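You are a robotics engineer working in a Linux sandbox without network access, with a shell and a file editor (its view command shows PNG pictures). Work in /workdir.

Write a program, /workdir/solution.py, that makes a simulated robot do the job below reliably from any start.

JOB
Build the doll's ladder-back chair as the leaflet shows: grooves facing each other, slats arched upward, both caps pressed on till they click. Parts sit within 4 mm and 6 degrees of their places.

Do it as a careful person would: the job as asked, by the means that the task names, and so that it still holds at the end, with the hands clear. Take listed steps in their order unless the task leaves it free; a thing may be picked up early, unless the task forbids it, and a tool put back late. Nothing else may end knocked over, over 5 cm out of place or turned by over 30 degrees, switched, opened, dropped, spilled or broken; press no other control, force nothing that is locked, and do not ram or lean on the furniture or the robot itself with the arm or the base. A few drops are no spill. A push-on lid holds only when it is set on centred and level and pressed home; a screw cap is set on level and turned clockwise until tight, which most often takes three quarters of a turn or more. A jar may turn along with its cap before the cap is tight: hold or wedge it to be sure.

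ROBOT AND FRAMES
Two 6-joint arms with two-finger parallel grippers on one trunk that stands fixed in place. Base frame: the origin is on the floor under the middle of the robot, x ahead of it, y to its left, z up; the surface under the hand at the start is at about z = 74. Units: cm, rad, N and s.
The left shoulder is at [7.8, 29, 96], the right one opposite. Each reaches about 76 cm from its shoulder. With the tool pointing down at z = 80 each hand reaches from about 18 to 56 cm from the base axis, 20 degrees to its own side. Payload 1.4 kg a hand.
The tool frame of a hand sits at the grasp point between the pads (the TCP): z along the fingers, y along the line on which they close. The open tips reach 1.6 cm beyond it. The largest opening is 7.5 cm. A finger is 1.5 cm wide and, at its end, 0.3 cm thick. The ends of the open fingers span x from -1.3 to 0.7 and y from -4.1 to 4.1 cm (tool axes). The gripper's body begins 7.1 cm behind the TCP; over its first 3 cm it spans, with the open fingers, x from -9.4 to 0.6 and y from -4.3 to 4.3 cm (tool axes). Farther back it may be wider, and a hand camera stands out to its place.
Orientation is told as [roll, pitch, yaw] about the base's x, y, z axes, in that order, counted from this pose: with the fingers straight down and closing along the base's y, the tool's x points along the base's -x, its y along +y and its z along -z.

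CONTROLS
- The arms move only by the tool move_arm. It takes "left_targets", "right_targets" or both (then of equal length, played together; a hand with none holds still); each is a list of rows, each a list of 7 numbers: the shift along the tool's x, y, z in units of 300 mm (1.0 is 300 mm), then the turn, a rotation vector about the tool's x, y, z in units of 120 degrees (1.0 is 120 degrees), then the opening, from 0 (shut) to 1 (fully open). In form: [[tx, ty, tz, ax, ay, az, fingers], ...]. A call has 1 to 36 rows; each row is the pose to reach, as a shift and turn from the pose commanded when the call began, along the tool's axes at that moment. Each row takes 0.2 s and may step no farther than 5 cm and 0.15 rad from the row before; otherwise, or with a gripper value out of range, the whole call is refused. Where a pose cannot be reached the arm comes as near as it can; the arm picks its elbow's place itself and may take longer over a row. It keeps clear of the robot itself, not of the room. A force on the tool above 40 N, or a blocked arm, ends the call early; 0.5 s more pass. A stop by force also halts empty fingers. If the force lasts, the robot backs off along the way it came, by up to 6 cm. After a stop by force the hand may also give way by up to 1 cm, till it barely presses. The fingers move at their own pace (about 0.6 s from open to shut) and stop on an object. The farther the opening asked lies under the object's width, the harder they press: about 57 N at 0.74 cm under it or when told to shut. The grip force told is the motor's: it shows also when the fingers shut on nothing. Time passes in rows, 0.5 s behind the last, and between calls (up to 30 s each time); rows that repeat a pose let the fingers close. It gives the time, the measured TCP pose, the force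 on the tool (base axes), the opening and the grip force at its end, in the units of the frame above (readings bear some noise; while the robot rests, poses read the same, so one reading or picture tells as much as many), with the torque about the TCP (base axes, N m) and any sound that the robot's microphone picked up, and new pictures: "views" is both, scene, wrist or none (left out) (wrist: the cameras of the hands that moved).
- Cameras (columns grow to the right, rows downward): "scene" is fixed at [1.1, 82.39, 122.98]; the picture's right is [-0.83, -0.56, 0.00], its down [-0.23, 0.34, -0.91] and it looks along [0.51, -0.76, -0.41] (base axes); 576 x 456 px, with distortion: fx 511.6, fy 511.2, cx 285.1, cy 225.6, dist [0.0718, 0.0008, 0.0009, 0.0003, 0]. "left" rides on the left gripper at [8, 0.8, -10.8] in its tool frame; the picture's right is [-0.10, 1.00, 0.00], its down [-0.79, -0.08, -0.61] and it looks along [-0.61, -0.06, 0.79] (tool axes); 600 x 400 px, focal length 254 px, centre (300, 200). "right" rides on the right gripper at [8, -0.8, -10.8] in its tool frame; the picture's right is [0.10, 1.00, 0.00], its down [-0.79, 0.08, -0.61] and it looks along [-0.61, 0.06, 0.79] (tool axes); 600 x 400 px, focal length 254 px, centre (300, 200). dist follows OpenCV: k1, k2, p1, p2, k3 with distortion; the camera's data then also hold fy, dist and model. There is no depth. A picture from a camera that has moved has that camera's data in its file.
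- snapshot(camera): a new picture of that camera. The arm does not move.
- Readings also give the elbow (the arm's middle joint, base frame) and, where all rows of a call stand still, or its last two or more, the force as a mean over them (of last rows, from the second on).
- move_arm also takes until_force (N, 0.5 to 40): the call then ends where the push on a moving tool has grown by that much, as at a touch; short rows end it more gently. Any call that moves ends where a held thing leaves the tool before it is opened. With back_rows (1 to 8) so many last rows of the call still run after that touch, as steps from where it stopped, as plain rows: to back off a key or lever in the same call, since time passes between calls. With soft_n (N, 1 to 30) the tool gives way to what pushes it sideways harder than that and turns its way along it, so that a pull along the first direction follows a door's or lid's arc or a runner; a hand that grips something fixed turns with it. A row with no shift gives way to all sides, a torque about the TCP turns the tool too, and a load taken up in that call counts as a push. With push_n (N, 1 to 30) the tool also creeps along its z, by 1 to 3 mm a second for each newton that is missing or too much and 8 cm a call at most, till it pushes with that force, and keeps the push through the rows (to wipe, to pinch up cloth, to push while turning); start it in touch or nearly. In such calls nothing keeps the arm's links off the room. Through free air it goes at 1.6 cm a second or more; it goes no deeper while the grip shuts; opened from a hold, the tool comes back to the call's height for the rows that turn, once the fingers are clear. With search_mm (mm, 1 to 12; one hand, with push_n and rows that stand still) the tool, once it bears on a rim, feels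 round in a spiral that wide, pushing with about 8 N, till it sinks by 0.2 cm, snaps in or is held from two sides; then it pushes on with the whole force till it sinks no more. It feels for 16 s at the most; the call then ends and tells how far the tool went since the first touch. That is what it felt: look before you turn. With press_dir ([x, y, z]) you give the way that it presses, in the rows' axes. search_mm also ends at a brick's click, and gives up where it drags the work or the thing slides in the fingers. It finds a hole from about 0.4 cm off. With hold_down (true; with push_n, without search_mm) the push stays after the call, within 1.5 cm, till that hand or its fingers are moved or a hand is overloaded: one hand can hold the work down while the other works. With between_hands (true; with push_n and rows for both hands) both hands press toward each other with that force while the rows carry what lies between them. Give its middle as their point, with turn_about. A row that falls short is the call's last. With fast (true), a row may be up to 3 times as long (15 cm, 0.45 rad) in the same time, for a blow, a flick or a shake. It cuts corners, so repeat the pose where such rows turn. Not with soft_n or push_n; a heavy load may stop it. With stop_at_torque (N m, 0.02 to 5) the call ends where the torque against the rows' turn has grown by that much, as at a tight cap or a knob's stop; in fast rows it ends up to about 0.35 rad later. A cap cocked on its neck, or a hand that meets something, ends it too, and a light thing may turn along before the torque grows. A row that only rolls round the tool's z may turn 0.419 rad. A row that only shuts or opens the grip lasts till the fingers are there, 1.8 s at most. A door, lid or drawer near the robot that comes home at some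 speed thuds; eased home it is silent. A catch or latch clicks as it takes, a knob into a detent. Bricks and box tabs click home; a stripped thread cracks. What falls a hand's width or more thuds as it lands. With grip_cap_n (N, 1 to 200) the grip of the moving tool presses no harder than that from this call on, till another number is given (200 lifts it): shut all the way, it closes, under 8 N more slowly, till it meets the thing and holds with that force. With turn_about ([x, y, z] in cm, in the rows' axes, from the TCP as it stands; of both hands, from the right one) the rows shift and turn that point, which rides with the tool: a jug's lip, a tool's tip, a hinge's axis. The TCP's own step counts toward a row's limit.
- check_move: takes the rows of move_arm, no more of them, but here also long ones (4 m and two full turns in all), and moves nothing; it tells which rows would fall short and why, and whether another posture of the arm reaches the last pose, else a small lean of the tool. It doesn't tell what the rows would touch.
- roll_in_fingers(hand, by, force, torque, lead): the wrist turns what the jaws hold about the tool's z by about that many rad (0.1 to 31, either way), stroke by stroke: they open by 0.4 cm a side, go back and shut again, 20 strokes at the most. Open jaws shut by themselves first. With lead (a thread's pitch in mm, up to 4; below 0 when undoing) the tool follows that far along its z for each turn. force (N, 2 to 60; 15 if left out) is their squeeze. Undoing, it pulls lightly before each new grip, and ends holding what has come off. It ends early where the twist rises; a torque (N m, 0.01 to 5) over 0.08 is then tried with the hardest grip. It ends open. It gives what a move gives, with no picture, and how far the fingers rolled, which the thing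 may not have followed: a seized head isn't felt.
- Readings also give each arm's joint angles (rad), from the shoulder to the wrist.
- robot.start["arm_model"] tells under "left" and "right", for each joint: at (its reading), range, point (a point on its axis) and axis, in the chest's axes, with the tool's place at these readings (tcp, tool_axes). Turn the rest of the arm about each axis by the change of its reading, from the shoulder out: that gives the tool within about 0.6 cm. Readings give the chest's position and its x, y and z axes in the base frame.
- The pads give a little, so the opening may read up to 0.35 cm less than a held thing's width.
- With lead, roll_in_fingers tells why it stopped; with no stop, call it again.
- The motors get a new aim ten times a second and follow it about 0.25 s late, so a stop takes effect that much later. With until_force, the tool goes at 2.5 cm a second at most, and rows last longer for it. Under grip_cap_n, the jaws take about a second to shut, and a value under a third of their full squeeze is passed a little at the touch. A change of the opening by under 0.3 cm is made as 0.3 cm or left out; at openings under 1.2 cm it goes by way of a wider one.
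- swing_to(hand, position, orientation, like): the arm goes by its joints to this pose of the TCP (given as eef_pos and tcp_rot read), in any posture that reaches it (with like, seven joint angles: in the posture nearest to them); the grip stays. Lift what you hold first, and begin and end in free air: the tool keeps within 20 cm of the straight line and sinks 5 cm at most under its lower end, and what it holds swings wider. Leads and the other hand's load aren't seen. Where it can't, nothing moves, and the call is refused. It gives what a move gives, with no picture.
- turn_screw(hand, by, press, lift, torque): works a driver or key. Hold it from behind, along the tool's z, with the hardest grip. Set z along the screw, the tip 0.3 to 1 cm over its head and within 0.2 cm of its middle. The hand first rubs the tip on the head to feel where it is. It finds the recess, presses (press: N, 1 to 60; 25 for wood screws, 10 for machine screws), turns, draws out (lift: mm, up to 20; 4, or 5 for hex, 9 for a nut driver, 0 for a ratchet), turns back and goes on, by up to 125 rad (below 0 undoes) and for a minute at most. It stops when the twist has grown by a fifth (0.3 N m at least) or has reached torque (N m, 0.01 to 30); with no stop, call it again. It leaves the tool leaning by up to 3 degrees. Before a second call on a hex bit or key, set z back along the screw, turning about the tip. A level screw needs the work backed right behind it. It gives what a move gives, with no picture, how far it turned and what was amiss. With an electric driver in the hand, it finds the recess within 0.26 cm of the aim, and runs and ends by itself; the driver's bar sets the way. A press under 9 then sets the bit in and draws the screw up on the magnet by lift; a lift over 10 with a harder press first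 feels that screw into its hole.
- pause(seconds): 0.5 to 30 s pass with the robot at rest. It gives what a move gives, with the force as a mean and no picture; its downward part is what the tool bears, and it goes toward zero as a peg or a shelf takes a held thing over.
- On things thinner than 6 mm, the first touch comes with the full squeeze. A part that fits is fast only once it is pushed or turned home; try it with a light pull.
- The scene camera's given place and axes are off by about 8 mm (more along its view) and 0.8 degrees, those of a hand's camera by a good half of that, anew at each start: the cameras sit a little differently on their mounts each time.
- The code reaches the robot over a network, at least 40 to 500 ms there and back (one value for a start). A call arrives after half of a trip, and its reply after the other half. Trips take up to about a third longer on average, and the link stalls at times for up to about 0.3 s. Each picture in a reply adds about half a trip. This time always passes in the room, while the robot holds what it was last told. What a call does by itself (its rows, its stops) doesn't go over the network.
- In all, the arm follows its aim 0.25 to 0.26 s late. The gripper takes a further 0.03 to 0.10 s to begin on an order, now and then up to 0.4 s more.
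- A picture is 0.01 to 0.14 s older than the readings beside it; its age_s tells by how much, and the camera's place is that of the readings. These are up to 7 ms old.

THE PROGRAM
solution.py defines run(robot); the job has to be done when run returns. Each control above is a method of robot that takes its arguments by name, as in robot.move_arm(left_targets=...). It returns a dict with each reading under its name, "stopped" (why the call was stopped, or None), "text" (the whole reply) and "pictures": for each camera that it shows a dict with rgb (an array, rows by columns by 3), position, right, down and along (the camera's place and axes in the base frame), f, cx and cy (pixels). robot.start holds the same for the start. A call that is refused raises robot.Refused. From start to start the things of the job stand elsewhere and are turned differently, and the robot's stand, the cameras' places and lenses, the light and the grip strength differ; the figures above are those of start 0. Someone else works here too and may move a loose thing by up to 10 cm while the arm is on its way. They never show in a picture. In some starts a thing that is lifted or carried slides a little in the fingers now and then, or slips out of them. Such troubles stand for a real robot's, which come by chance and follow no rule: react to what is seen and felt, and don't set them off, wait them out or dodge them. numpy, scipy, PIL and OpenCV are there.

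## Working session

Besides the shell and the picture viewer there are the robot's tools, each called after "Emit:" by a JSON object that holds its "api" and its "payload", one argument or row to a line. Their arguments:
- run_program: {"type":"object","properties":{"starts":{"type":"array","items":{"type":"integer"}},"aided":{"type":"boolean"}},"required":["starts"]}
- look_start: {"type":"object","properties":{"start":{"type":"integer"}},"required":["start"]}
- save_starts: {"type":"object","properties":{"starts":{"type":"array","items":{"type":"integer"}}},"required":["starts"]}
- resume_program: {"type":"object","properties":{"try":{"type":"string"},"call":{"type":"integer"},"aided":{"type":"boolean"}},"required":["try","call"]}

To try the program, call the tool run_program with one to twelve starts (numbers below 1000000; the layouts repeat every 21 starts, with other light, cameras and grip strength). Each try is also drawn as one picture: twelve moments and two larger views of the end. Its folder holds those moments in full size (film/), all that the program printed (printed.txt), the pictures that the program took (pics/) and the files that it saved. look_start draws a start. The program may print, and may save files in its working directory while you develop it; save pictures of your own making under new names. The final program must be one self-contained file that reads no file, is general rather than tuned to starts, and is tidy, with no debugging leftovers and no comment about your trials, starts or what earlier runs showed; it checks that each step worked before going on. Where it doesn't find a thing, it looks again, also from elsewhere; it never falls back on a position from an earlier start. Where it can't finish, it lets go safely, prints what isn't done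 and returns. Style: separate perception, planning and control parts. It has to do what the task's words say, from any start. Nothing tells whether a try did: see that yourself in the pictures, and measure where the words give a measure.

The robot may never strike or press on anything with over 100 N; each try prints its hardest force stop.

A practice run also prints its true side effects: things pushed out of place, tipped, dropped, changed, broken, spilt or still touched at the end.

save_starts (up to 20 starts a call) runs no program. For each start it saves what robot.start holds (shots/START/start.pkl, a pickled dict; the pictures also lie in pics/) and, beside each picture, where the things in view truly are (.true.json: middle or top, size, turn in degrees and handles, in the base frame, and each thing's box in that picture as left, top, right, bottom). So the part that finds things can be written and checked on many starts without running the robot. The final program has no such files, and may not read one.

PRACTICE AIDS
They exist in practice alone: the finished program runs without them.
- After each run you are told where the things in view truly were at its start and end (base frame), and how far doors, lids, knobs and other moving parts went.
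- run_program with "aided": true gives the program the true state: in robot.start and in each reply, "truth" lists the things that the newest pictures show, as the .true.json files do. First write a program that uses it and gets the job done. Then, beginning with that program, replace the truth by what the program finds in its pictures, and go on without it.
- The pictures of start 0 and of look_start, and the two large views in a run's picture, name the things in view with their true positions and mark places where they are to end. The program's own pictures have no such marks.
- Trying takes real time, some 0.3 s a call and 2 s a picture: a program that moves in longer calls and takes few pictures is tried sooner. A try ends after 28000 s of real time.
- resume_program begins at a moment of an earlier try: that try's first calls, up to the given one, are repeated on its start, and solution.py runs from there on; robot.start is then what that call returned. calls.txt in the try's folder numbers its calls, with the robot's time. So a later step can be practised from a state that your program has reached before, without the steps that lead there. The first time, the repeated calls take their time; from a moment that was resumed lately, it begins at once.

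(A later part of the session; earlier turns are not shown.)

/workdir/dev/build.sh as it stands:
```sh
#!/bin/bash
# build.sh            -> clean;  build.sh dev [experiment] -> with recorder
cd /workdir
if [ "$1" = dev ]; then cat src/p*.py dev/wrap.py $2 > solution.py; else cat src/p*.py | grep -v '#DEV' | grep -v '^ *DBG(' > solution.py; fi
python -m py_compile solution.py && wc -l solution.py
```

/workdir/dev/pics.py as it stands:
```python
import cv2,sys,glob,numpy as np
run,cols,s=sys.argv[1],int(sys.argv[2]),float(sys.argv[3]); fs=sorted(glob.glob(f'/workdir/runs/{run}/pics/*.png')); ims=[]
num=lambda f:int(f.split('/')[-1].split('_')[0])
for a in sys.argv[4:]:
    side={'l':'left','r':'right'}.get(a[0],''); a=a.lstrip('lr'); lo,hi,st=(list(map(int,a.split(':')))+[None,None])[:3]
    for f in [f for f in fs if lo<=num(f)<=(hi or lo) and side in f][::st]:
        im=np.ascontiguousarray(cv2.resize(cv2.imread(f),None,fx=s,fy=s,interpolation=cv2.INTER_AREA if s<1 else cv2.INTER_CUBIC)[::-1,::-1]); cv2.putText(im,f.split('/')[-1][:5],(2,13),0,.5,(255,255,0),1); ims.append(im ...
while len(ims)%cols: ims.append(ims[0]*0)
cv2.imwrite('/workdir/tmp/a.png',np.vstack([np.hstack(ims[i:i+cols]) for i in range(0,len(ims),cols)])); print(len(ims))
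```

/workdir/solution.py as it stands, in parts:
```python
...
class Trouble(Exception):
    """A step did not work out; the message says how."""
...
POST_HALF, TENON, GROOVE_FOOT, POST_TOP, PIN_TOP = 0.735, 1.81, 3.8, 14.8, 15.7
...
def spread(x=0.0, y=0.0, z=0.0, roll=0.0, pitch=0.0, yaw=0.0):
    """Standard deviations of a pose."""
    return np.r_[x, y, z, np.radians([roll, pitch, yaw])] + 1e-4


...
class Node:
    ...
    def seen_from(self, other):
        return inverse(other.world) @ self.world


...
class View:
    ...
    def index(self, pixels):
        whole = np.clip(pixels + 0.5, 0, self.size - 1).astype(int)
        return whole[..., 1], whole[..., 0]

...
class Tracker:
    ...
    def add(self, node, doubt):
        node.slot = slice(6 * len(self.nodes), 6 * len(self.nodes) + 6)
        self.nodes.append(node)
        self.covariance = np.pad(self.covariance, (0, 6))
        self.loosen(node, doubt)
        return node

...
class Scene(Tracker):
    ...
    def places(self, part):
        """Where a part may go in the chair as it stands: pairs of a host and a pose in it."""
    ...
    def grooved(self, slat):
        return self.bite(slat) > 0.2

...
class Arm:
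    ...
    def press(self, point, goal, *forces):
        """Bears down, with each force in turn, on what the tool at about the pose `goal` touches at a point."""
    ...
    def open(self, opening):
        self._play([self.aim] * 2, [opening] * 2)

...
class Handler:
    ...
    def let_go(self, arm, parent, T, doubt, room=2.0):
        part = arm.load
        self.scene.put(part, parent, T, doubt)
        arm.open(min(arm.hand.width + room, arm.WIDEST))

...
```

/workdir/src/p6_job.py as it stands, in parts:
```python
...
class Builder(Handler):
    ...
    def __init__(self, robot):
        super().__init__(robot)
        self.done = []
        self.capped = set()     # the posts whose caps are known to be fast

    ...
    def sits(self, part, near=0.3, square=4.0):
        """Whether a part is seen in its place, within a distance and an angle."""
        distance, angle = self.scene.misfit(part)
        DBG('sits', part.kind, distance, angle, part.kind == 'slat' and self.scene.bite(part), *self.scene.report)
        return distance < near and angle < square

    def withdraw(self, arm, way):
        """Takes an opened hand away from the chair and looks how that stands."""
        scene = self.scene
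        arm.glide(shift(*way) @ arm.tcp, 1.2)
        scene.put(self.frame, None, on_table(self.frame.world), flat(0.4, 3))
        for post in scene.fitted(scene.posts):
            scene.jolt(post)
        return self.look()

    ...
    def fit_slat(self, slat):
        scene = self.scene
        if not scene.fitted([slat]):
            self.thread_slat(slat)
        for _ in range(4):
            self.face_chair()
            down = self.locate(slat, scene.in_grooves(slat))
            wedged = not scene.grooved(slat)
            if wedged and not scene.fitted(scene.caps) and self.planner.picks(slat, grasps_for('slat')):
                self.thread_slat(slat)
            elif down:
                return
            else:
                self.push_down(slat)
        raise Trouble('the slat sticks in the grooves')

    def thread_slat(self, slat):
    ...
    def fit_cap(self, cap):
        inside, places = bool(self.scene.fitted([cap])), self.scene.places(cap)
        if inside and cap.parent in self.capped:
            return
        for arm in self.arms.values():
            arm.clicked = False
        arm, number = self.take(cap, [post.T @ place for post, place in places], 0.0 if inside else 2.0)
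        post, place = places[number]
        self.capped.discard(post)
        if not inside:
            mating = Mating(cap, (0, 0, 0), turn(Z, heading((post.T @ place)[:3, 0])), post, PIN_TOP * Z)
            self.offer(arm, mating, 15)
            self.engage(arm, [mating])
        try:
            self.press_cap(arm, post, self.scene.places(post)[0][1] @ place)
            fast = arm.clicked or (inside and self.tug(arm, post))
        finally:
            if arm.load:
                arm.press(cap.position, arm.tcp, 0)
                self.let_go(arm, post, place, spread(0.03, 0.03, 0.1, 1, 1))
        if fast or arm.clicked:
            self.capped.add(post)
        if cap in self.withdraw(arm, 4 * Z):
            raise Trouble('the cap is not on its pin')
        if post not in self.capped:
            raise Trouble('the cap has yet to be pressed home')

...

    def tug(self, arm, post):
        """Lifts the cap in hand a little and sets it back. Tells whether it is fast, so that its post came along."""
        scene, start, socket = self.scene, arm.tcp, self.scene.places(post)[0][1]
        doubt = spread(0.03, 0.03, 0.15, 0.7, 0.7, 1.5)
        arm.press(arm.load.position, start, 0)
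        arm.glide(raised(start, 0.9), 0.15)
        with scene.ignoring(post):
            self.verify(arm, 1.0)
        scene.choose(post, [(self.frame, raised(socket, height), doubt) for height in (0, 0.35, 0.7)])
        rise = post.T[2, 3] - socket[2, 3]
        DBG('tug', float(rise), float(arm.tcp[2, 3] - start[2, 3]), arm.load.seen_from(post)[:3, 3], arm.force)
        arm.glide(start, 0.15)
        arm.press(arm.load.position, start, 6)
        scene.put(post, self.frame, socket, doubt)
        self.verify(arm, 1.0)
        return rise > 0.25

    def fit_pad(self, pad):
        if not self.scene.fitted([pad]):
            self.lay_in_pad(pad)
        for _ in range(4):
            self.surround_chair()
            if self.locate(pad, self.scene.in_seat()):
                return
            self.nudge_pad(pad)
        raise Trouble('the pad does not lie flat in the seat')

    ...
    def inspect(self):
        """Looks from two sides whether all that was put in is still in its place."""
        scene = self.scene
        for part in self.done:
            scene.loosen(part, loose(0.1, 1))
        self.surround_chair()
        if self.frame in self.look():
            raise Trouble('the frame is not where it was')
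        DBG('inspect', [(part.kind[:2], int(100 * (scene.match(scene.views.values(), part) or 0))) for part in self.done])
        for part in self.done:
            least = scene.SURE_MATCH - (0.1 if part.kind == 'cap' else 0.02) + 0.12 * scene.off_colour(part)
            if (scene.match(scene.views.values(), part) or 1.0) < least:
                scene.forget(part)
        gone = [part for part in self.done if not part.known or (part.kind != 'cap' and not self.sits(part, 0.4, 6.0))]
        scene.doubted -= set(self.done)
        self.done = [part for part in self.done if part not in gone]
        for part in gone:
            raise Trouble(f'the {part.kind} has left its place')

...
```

Emit:
{"api": "run_program", "payload": {
  "starts": [151,152,157,159],
  "aided": true
}}

```text
start 151: the program ran to its end; ended at 1228 s after 564 calls; force stops 0; side effects: none; picture: runs/043_start151/film.png
truly, at the start (base frame, cm): doll chair frame middle [51.2, 9.1, 78.2], turned -10.0 degrees; grooved post middle [51.2, 35.6, 82.6], turned -164.0 degrees; grooved post middle [52.3, -15.1, 82.6], turned -178.0 degrees; arched slat middle [35.6, 42.4, 76.6], turned -74.0 degrees; arched slat middle [42.3, 44.4, 76.6], turned -74.0 degrees; arched slat middle [49.1, 46.4, 76.6], turned -74.0 degrees; seat pad middle [42.5, -21.5, 75.7], turned -68.0 degrees; post cap middle [46.3, 30.3, 76.0], turned 1.0 degrees; post cap middle [56.8, -23.9, 76.0], turned -150.0 degrees; parts board middle [46.5, -21.3, 75.3], turned -88.0 degrees; parts board middle [43.8, 39.6, 75.3], turned -74.0 degrees
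truly, at the end (base frame, cm): doll chair frame middle [35.8, 1.6, 78.2], turned -75.0 degrees; grooved post middle [40.4, -1.5, 88.4], turned 105.0 degrees; grooved post middle [38.2, 6.6, 88.4], turned -75.0 degrees; arched slat middle [39.3, 2.6, 89.9], turned 105.0 degrees; arched slat middle [39.2, 2.6, 93.5], turned -75.0 degrees; arched slat middle [39.3, 2.5, 86.3], turned 105.0 degrees; seat pad middle [35.1, 1.4, 82.8], turned 106.0 degrees; post cap middle [38.2, 6.6, 96.7], turned -38.0 degrees; post cap middle [40.4, -1.5, 96.7], turned -121.0 degrees; parts board middle [46.4, -21.3, 75.3], turned -88.0 degrees; parts board middle [43.6, 39.6, 75.3], turned -74.0 degrees
Setback: the slat has slipped out.
Setback: the slat is not where it was.
Setback: the slat is not where it was.
loose -> False; fast -> True
loose -> False; fast -> False
The chair is built.
calls 565 pics 261 wall 2273 cpu 412

start 152: the program ran to its end; ended at 1384 s after 455 calls; force stops 0; side effects: none; picture: runs/043_start152/film.png
truly, at the start (base frame, cm): doll chair frame middle [52.9, -2.6, 78.2], turned 23.0 degrees; grooved post middle [53.2, 26.7, 82.6], turned -180.0 degrees; grooved post middle [53.3, -20.5, 82.6], turned -179.0 degrees; arched slat middle [40.1, 37.6, 76.6], turned -90.0 degrees; arched slat middle [47.1, 37.7, 76.6], turned -90.0 degrees; arched slat middle [54.1, 37.7, 76.6], turned -90.0 degrees; seat pad middle [47.5, -36.3, 75.7], turned 21.0 degrees; post cap middle [50.5, 33.7, 76.0], turned 51.0 degrees; post cap middle [57.9, -33.6, 76.0], turned -165.0 degrees; parts board middle [47.1, 32.7, 75.3], turned -90.0 degrees; parts board middle [47.4, -26.5, 75.3], turned -89.0 degrees
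truly, at the end (base frame, cm): doll chair frame middle [45.0, 1.7, 78.2], turned -64.0 degrees; grooved post middle [50.1, -0.5, 88.4], turned 116.0 degrees; grooved post middle [46.4, 7.1, 88.4], turned -64.0 degrees; arched slat middle [48.2, 3.3, 93.5], turned 116.0 degrees; arched slat middle [48.3, 3.3, 89.9], turned 115.0 degrees; arched slat middle [48.2, 3.3, 86.3], turned 116.0 degrees; seat pad middle [47.5, -36.3, 75.7], turned 21.0 degrees; post cap middle [50.4, 33.7, 76.0], turned 51.0 degrees; post cap middle [62.6, 0.6, 74.9], turned -141.0 degrees; parts board middle [47.0, 32.6, 75.3], turned -90.0 degrees; parts board middle [47.3, -26.5, 75.3], turned -89.0 degrees
loose -> False; Setback: the cap does not go down straight.
Setback: no hand can take the cap as it lies.
Setback: no hand can take the cap as it lies.
Setback: no hand can take the cap as it lies.
Setback: no hand can take the cap as it lies.
Setback: no hand can take the cap as it lies.
Setback: no hand can take the cap as it lies.
Setback: the cap is not where it was.
Setback: no hand can take the cap as it lies.
Setback: the cap is not where it was.
Not done: cap, cap, pad.
calls 456 pics 203 wall 2442 cpu 761

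start 157: the program ran to its end; ended at 1684 s after 755 calls; force stops 0; side effects: none; picture: runs/043_start157/film.png
truly, at the start (base frame, cm): doll chair frame middle [54.4, 2.8, 78.2], turned 104.0 degrees; grooved post middle [55.4, 20.0, 82.6], turned -174.0 degrees; grooved post middle [59.1, -31.1, 82.6], turned 167.0 degrees; arched slat middle [41.4, 29.7, 76.6], turned -84.0 degrees; arched slat middle [48.3, 30.4, 76.6], turned -84.0 degrees; arched slat middle [55.3, 31.0, 76.6], turned -84.0 degrees; seat pad middle [52.8, -43.7, 75.7], turned 154.0 degrees; post cap middle [47.6, 15.1, 76.0], turned -58.0 degrees; post cap middle [43.0, -37.5, 76.0], turned 44.0 degrees; parts board middle [51.9, -35.5, 75.3], turned -103.0 degrees; parts board middle [48.8, 25.4, 75.3], turned -84.0 degrees
truly, at the end (base frame, cm): doll chair frame middle [36.0, 1.6, 78.2], turned -74.0 degrees; grooved post middle [40.7, -1.5, 88.5], turned 106.0 degrees; grooved post middle [38.2, 6.8, 88.5], turned -74.0 degrees; arched slat middle [39.5, 2.4, 92.3], turned -74.0 degrees; arched slat middle [39.4, 2.8, 89.8], turned -74.0 degrees; arched slat middle [39.5, 2.5, 86.3], turned -74.0 degrees; seat pad middle [35.2, 1.4, 82.8], turned -74.0 degrees; post cap middle [38.2, 7.0, 96.7], turned -69.0 degrees; post cap middle [40.8, -1.8, 96.7], turned 90.0 degrees; parts board middle [48.7, 25.4, 75.3], turned -85.0 degrees; parts board middle [51.8, -35.5, 75.3], turned -103.0 degrees
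loose -> False; fast -> False
loose -> False; fast -> False
Setback: the slat has left its place.
Setback: the slat sticks in the grooves.
Setback: the slat sticks in the grooves.
Setback: the slat sticks in the grooves.
Setback: the slat sticks in the grooves.
The chair is built.
calls 756 pics 351 wall 2960 cpu 681

start 159: the program ran to its end; ended at 1051 s after 437 calls; force stops 0; side effects: none; picture: runs/043_start159/film.png
truly, at the start (base frame, cm): doll chair frame middle [55.2, -1.4, 78.2], turned 25.0 degrees; grooved post middle [52.5, 26.4, 82.6], turned -170.0 degrees; grooved post middle [53.8, -26.0, 82.6], turned 166.0 degrees; arched slat middle [37.8, 35.0, 76.6], turned -80.0 degrees; arched slat middle [44.7, 36.2, 76.6], turned -80.0 degrees; arched slat middle [51.5, 37.4, 76.6], turned -80.0 degrees; seat pad middle [45.9, -32.4, 75.7], turned -2.0 degrees; post cap middle [47.9, 23.4, 76.0], turned -14.0 degrees; post cap middle [49.0, -13.1, 75.2], turned -82.0 degrees; parts board middle [45.5, 31.3, 75.3], turned -80.0 degrees; parts board middle [46.6, -30.5, 75.3], turned -104.0 degrees
truly, at the end (base frame, cm): doll chair frame middle [36.0, 0.6, 78.2], turned -73.0 degrees; grooved post middle [40.7, -2.4, 88.4], turned 108.0 degrees; grooved post middle [38.2, 5.7, 88.4], turned -74.0 degrees; arched slat middle [39.4, 1.7, 93.5], turned -73.0 degrees; arched slat middle [39.4, 1.7, 89.9], turned -73.0 degrees; arched slat middle [39.4, 1.7, 86.3], turned -73.0 degrees; seat pad middle [35.3, 0.3, 82.8], turned 107.0 degrees; post cap middle [38.2, 5.7, 96.7], turned -39.0 degrees; post cap middle [40.7, -2.4, 96.7], turned -56.0 degrees; parts board middle [45.4, 31.3, 75.3], turned -80.0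 degrees; parts board middle [46.5, -30.4, 75.3], turned -103.0 degrees
loose -> False; fast -> False
loose -> False; fast -> True
The chair is built.
calls 438 pics 215 wall 1911 cpu 316
```

```bash
cd /workdir; for r in runs/043_*; do echo $r; grep -E "\] (tug|press|TROUBLE)|heard" $r/dbg.txt | cut -c1-130; done
```

```text
runs/043_start151
[198] TROUBLE the slat has slipped out 
[220] TROUBLE the slat is not where it was 
[282] TROUBLE the slat is not where it was 
[429] tug 0.07 0.56 [-0.21 -0.1  15.49] [-0.6  0.  -0.5]
[436] press [4] [-0.08 -0.01 14.96] [0.6 0.  4.3] 1.32 0.22 0.14
[439] press [9] [-0.1  -0.05 14.97] [ 0.  -0.2 10.4] 0.99 0.19 0.1
[440]     heard: snap
[446] tug 0.39 0.52 [-0.06 -0.   14.79] [ 0.8  0.3 -1. ]
[488] tug 0.03 0.47 [ 0.    0.12 15.44] [-0.7  0.2 -0.2]
[495] press [4] [-0.01  0.03 14.93] [-0.2 -0.1  4.3] 0.43 0.2 0.13
[498] press [9] [-0.01  0.03 14.93] [1.2 0.4 9.7] 1.17 0.55 0.35
[499]     heard: snap
[505] tug 0.04 0.31 [-0.15  0.22 15.  ] [-1.1 -0.5 -1. ]
runs/043_start152
[282] tug 0.01 0.85 [ 0.   -0.02 16.01] [-0.3 -0.5 -0.7]
[289] press [4] [ 0.04 -0.16 15.86] [-0.5 -1.5  4.2] 2.78 0.62 0.26
[291]     heard: thud
[291] TROUBLE the cap does not go down straight 
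[302] TROUBLE no hand can take the cap as it lies 
[317] TROUBLE no hand can take the cap as it lies 
[332] TROUBLE no hand can take the cap as it lies 
[347] TROUBLE no hand can take the cap as it lies 
[362] TROUBLE no hand can take the cap as it lies 
[377] TROUBLE no hand can take the cap as it lies 
[396] TROUBLE the cap is not where it was 
[409] TROUBLE no hand can take the cap as it lies 
[452] TROUBLE the cap is not where it was 
runs/043_start157
[307] tug 0.07 0.55 [-0.1  -0.07 15.47] [-0.1  0.1 -1.6]
[314] press [4] [-0.06 -0.01 14.93] [0.2 0.1 3.3] 2.2 1.26 0.24
[317] press [9] [-0.05  0.01 14.92] [-0.7  1.   6.9] 2.66 1.42 0.35
[318]     heard: snap
[324] tug 0.18 0.53 [-0.12 -0.02 14.78] [-0.7  0.8 -1.1]
[366] tug 0.0 0.77 [-0.07  0.06 15.88] [-0.6 -0.6 -1.2]
[373] press [4] [-0.12  0.17 15.08] [-0.1 -1.   3.5] 0.42 0.65 0.58
[376] press [9] [-0.1   0.15 15.04] [ 0.3 -0.9  9.4] 0.73 0.52 0.59
[377]     heard: snap
[383] tug 0.1 0.49 [-0.4   0.54 15.32] [-1.2 -0.4 -1.5]
[396] TROUBLE the slat has left its place 
[461] TROUBLE the slat sticks in the grooves 
[528] TROUBLE the slat sticks in the grooves 
[592] TROUBLE the slat sticks in the grooves 
[657] TROUBLE the slat sticks in the grooves 
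runs/043_start159
[304] tug 0.02 0.46 [-0.06  0.12 15.44] [-0.8 -0.3 -0.2]
[311] press [4] [-0.03  0.04 14.94] [ 0.6 -0.7  4.8] 1.16 1.04 0.33
[314] press [9] [-0.04  0.06 14.93] [-0.3 -0.1  7.7] 2.81 1.54 0.27
[315]     heard: snap
[321] tug 0.24 0.43 [-0.1   0.11 14.74] [-0.7 -0.6 -1.1]
[364] tug 0.04 0.54 [-0.16 -0.11 15.51] [-0.7 -0.6 -0.6]
[371] press [4] [-0.06  0.01 14.94] [ 0.5 -2.1  4.2] 1.66 0.48 0.23
[374] press [9] [-0.05  0.01 14.93] [ 0.8 -0.5  8.7] 1.59 0.4 0.23
[375]     heard: snap
[381] tug 0.29 0.35 [-0.05  0.01 14.77] [ 0.2  0.2 -0.4]
```

```bash
cd /workdir && python3 - <<'E'
p='src/p6_job.py'; s=open(p).read()
a=s.index('    def tug(self, arm, post):'); b=s.index('    def fit_pad(self, pad):')
s=s[:a]+s[b:]
old=s[s.index("            fast = arm.clicked or (inside"):s.index("        if cap in self.withdraw(arm, 4 * Z):")]
new='''        finally:
            if arm.load and (arm.clicked or cap.seen_from(post)[2, 3] < PIN_TOP - 0.15):
                arm.press(cap.position, arm.tcp, 0)
                self.let_go(arm, post, place, spread(0.03, 0.03, 0.1, 1, 1))
            if arm.clicked:
                self.capped.add(post)
'''
s=s.replace(old,new).replace("# the posts whose caps are known to be fast","# the posts whose caps were heard to click home")
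open(p,'w').write(s)
E
dev/build.sh; sed -n '/def fit_cap/,/def press_cap/p' solution.py; tail -22 runs/043_start157/dbg.txt | cut -c1-170; grep "sits slat" runs/043_start157/dbg.txt | cut -d' ' -f1,4,5 | tr '\n' ';'; grep "inspect" runs/043_start157/dbg.txt; n=$(ls runs/043_start157/pics | grep png | tail -1 | cut -d_ -f1); python3 dev/pics.py 043_start157 2 1.2 $((n-1)):$n
```

```text
2492 solution.py
    def fit_cap(self, cap):
        inside, places = bool(self.scene.fitted([cap])), self.scene.places(cap)
        if inside and cap.parent in self.capped:
            return
        for arm in self.arms.values():
            arm.clicked = False
        arm, number = self.take(cap, [post.T @ place for post, place in places], 0.0 if inside else 2.0)
        post, place = places[number]
        self.capped.discard(post)
        if not inside:
            mating = Mating(cap, (0, 0, 0), turn(Z, heading((post.T @ place)[:3, 0])), post, PIN_TOP * Z)
            self.offer(arm, mating, 15)
            self.engage(arm, [mating])
        try:
            self.press_cap(arm, post, self.scene.places(post)[0][1] @ place)
        finally:
            if arm.load and (arm.clicked or cap.seen_from(post)[2, 3] < PIN_TOP - 0.15):
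                arm.press(cap.position, arm.tcp, 0)
                self.let_go(arm, post, place, spread(0.03, 0.03, 0.1, 1, 1))
            if arm.clicked:
                self.capped.add(post)
        if cap in self.withdraw(arm, 4 * Z):
            raise Trouble('the cap is not on its pin')
        if post not in self.capped:
            raise Trouble('the cap has yet to be pressed home')

    def press_cap(self, arm, post, home):
[720] pull [ 0.02  0.13 -0.54] 0.02
[724] view right 26.49 far 20 off 3 seat 1.0
[726] view left 25.34 far 23 off 4 seat 1.0
[729] sits pad 0.3 5.85 False frR80 poR79 poR82 slR80 slR81 slR34 frL64 poL67 poL62 slL58 slL58 slL53 caL60 caL61 boL68 boR83 boL77 leR73 boR73 leL72
[729] nudge [0. 1. 0.] 0.2 6.25 right [   0.41   -1.77    9.29 -157.77   -3.85   20.77]
[733] astray ['slat'] frR79 paR70 poR73 poR83 slR83 slR81 slR38 caR61 boR76
[733] approach frame [ 0.02 -0.01 -3.99  0.39  0.9  -0.58] frR79 paR70 poR73 poR83 slR83 slR81 slR38 caR61 boR76
[735] surprise 3 [('fr', 80, 80), ('pa', 63, 68), ('po', 76, 77), ('po', 83, 84), ('sl', 79, 82), ('sl', 83, 86), ('sl', 33, 50), ('ca', 69, 80)]
[735] approach frame [ 0.32  0.49  0.07 -0.69  0.41 -0.25] frR80 paR68 poR77 poR84 slR82 slR86 slR50 caR80 boR81
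[737] approach frame [ 0.18  0.12  0.06 -0.09 -0.03  0.39] frR80 paR69 poR79 poR83 slR82 slR85 slR42 caR69 boR81
[744] view right 26.24 far 20 off -9 seat 1.0
[746] view left 29.42 far 23 off 17 seat 0.8
[749] sits pad 0.08 0.25 False frR77 poR85 poR80 slR84 slR81 slR43 frL68 poL67 poL65 slL55 slL55 slL54 caL60 caL65 boL66 boR84 boL77 leL78 leR75 boR80
[749] view right 25.36 far 20 off -9 seat 1.0
[750] view left 29.32 far 23 off 17 seat 0.8
[753] inspect [('po', 78), ('po', 72), ('sl', 77), ('sl', 74), ('ca', 61), ('ca', 62), ('sl', 49), ('pa', 73)]
[753] sits post 0.18 1.64 False frR79 paR79 poR85 poR80 slR84 slR78 slR43 frL68 paL66 poL69 poL64 slL53 slL58 slL60 caL61 caL62 boL66 boR85 boL77 leL77 leR75 boR83
[753] sits post 0.19 1.21 False frR79 paR79 poR85 poR80 slR84 slR78 slR43 frL68 paL66 poL69 poL64 slL53 slL58 slL60 caL61 caL62 boL66 boR85 boL77 leL77 leR75 boR83
[753] sits slat 0.17 1.07 0.11 frR79 paR79 poR85 poR80 slR84 slR78 slR43 frL68 paL66 poL69 poL64 slL53 slL58 slL60 caL61 caL62 boL66 boR85 boL77 leL77 leR75 boR83
[753] sits slat 0.23 1.11 -0.06 frR79 paR79 poR85 poR80 slR84 slR78 slR43 frL68 paL66 poL69 poL64 slL53 slL58 slL60 caL61 caL62 boL66 boR85 boL77 leL77 leR75 boR83
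[753] sits slat 0.24 3.53 -0.05 frR79 paR79 poR85 poR80 slR84 slR78 slR43 frL68 paL66 poL69 poL64 slL53 slL58 slL60 caL61 caL62 boL66 boR85 boL77 leL77 leR75 boR83
[753] sits pad 0.09 0.85 False frR79 paR79 poR85 poR80 slR84 slR78 slR43 frL68 paL66 poL69 poL64 slL53 slL58 slL60 caL61 caL62 boL66 boR85 boL77 leL77 leR75 boR83
[171] 0.07 0.71;[219] 0.05 0.54;[274] 0.06 0.33;[396] 0.17 1.13;[396] 0.13 0.53;[406] 0.15 1.7;[406] 0.18 0.49;[409] 0.92 0.78;[423] 0.95 0.48;[436] 0.94 0.77;[451] 0.95 1.09;[472] 0.11 1.74;[472] 0.26 0.43;[475] 0.95 0.54;[489] 0.94 0.92;[502] 0.95 0.95;[515] 0.94 1.35;[538] 0.19 1.56;[538] 0.17 0.56;[541] 0.94 0.35;[555] 0.42 2.52;[568] 0.94 0.58;[582] 0.93 0.67;[603] 0.17 1.76;[603] 0.23 1.37;[606] 1.21 2.26;[620] 1.23 2.25;[634] 1.27 2.42;[647] 1.25 1.95;[668] 0.14 1.97;[668] 0.24 2.26;[671] 1.24 2.18;[685] 0.19 0.77;[753] 0.17 1.07;[753] 0.23 1.11;[753] 0.24 3.53;[396] inspect [('po', 72), ('po', 74), ('sl', 72), ('sl', 73), ('sl', 37), ('ca', 66), ('ca', 57)]
[406] inspect [('po', 74), ('po', 75), ('sl', 76), ('sl', 77), ('ca', 65), ('ca', 74)]
[472] inspect [('po', 72), ('po', 75), ('sl', 77), ('sl', 75), ('ca', 65), ('ca', 67)]
[538] inspect [('po', 73), ('po', 57), ('sl', 76), ('sl', 75), ('ca', 55), ('ca', 61)]
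[603] inspect [('po', 70), ('po', 58), ('sl', 75), ('sl', 77), ('ca', 60), ('ca', 58)]
[668] inspect [('po', 70), ('po', 76), ('sl', 77), ('sl', 74), ('ca', 57), ('ca', 70)]
[753] inspect [('po', 78), ('po', 72), ('sl', 77), ('sl', 74), ('ca', 61), ('ca', 62), ('sl', 49), ('pa', 73)]
2
```

View /workdir/tmp/a.png

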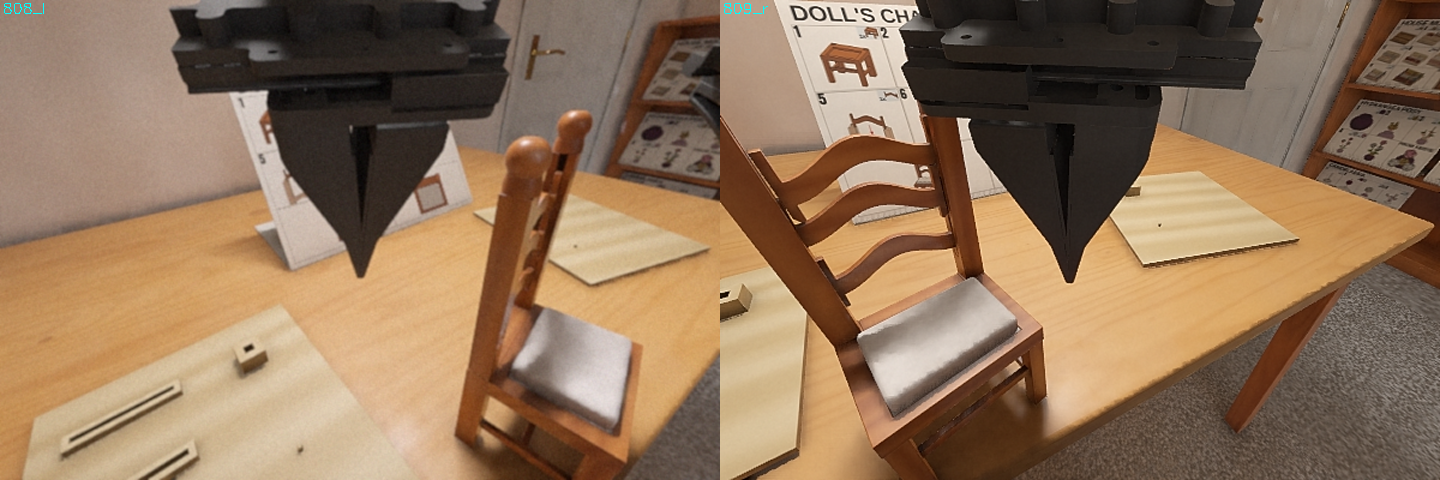

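```bash
cd /workdir && grep -n "def bite" -A16 src/p2b_scene.py; python3 - <<'E'
import glob,re,numpy as np
b=[];m=[]
for f in glob.glob('runs/03[78]_*/dbg.txt')+glob.glob('runs/040*/dbg.txt')+glob.glob('runs/043_start15[19]/dbg.txt'):
    if '038_start147' in f: continue
    L=open(f).read().split('\n'); calls={l.split()[0] for l in L if '] inspect' in l}
    b+=[float(l.split()[5]) for l in L if 'sits slat' in l and l.split()[0] in calls]
    m+=[int(x) for l in L if '] inspect' in l for x in re.findall(r"'sl', (\d+)",l)]
print(len(b),np.sort(b)[:12],np.sort(m)[:12])
E
```

```text
269:    def bite(self, slat):
270-        """How deep the ends of a slat reach into the grooves, at the least."""
271-        ends = apply(slat.world, [(m * SLAT_OUTER, 0, SLAT_HEIGHT / 2) for m in (-1, 1)])
272-        return min(POST_HALF - apply(inverse(post.world), ends)[:, 0].min() for post in self.posts)
273-
274-    def grooved(self, slat):
275-        return self.bite(slat) > 0.2
276-
277-    def _rest_at(self, thing, T, pattern):
278-        """Tries each way of resting at a place, and again round the best one. Gives the match."""
279-        match, number = self.choose(thing, [(None, T @ rest, pattern.doubt, T) for rest in pattern.rests])
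280-        if match > self.FAIR_MATCH / 2:
281-            T = thing.world @ inverse(pattern.rests[number])
282-            match, _ = self.choose(thing, [(None, T @ rest, pattern.doubt, T) for rest in pattern.rests])
283-        return match
284-
285-    def _buried(self, thing):
100 [0.29 0.29 0.3  0.3  0.3  0.3  0.3  0.31 0.31 0.31 0.31 0.31] [65 67 68 68 69 70 70 70 70 70 71 71]
```

```bash
cd /workdir && python3 - <<'E'
p='src/p6_job.py'; s=open(p).read()
def sub(a,b):
    global s
    assert s.count(a)==1,a
    s=s.replace(a,b)
sub("""            elif down:
                return
            else:
""","""            elif down:
                return
            elif slat.T[2, 3] < scene.places(slat)[0][1][2, 3] - 0.3:
                raise Trouble('the slat has sunk below its place')
            else:
""")
sub("""        gone = [part for part in self.done if not part.known or (part.kind != 'cap' and not self.sits(part, 0.4, 6.0))]
""","""        gone = [part for part in self.done if not self.stays(part)]
""")
sub("""    def withdraw(self, arm, way):
""","""    def stays(self, part):
        \"\"\"Whether a part that was put in is still as it should be.\"\"\"
        if not part.known or (part.kind == 'slat' and not self.scene.grooved(part)):
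            return False
        return part.kind == 'cap' or self.sits(part, 0.4, 6.0)

    def withdraw(self, arm, way):
""")
open(p,'w').write(s)
E
dev/build.sh; grep -n "tug\|DBG\|#DEV\|pickle\|truth" solution.py; awk 'length>120' solution.py; diff bak/solution_041.py solution.py | grep -c '^[<>]'
rm -rf bak/src_044; cp -r src bak/src_044; cp solution.py bak/solution_044.py
cd dev && export OMP_NUM_THREADS=1 OPENBLAS_NUM_THREADS=1 && timeout 400 python3 fake.py 8 | cut -c1-80
```

```text
2500 solution.py
39
The chair is built.
8 ok cpu 73 rows 1736 calls 179 shov:r post:r <23 -46 1.0> post:l <26 10 1.0> sl
```

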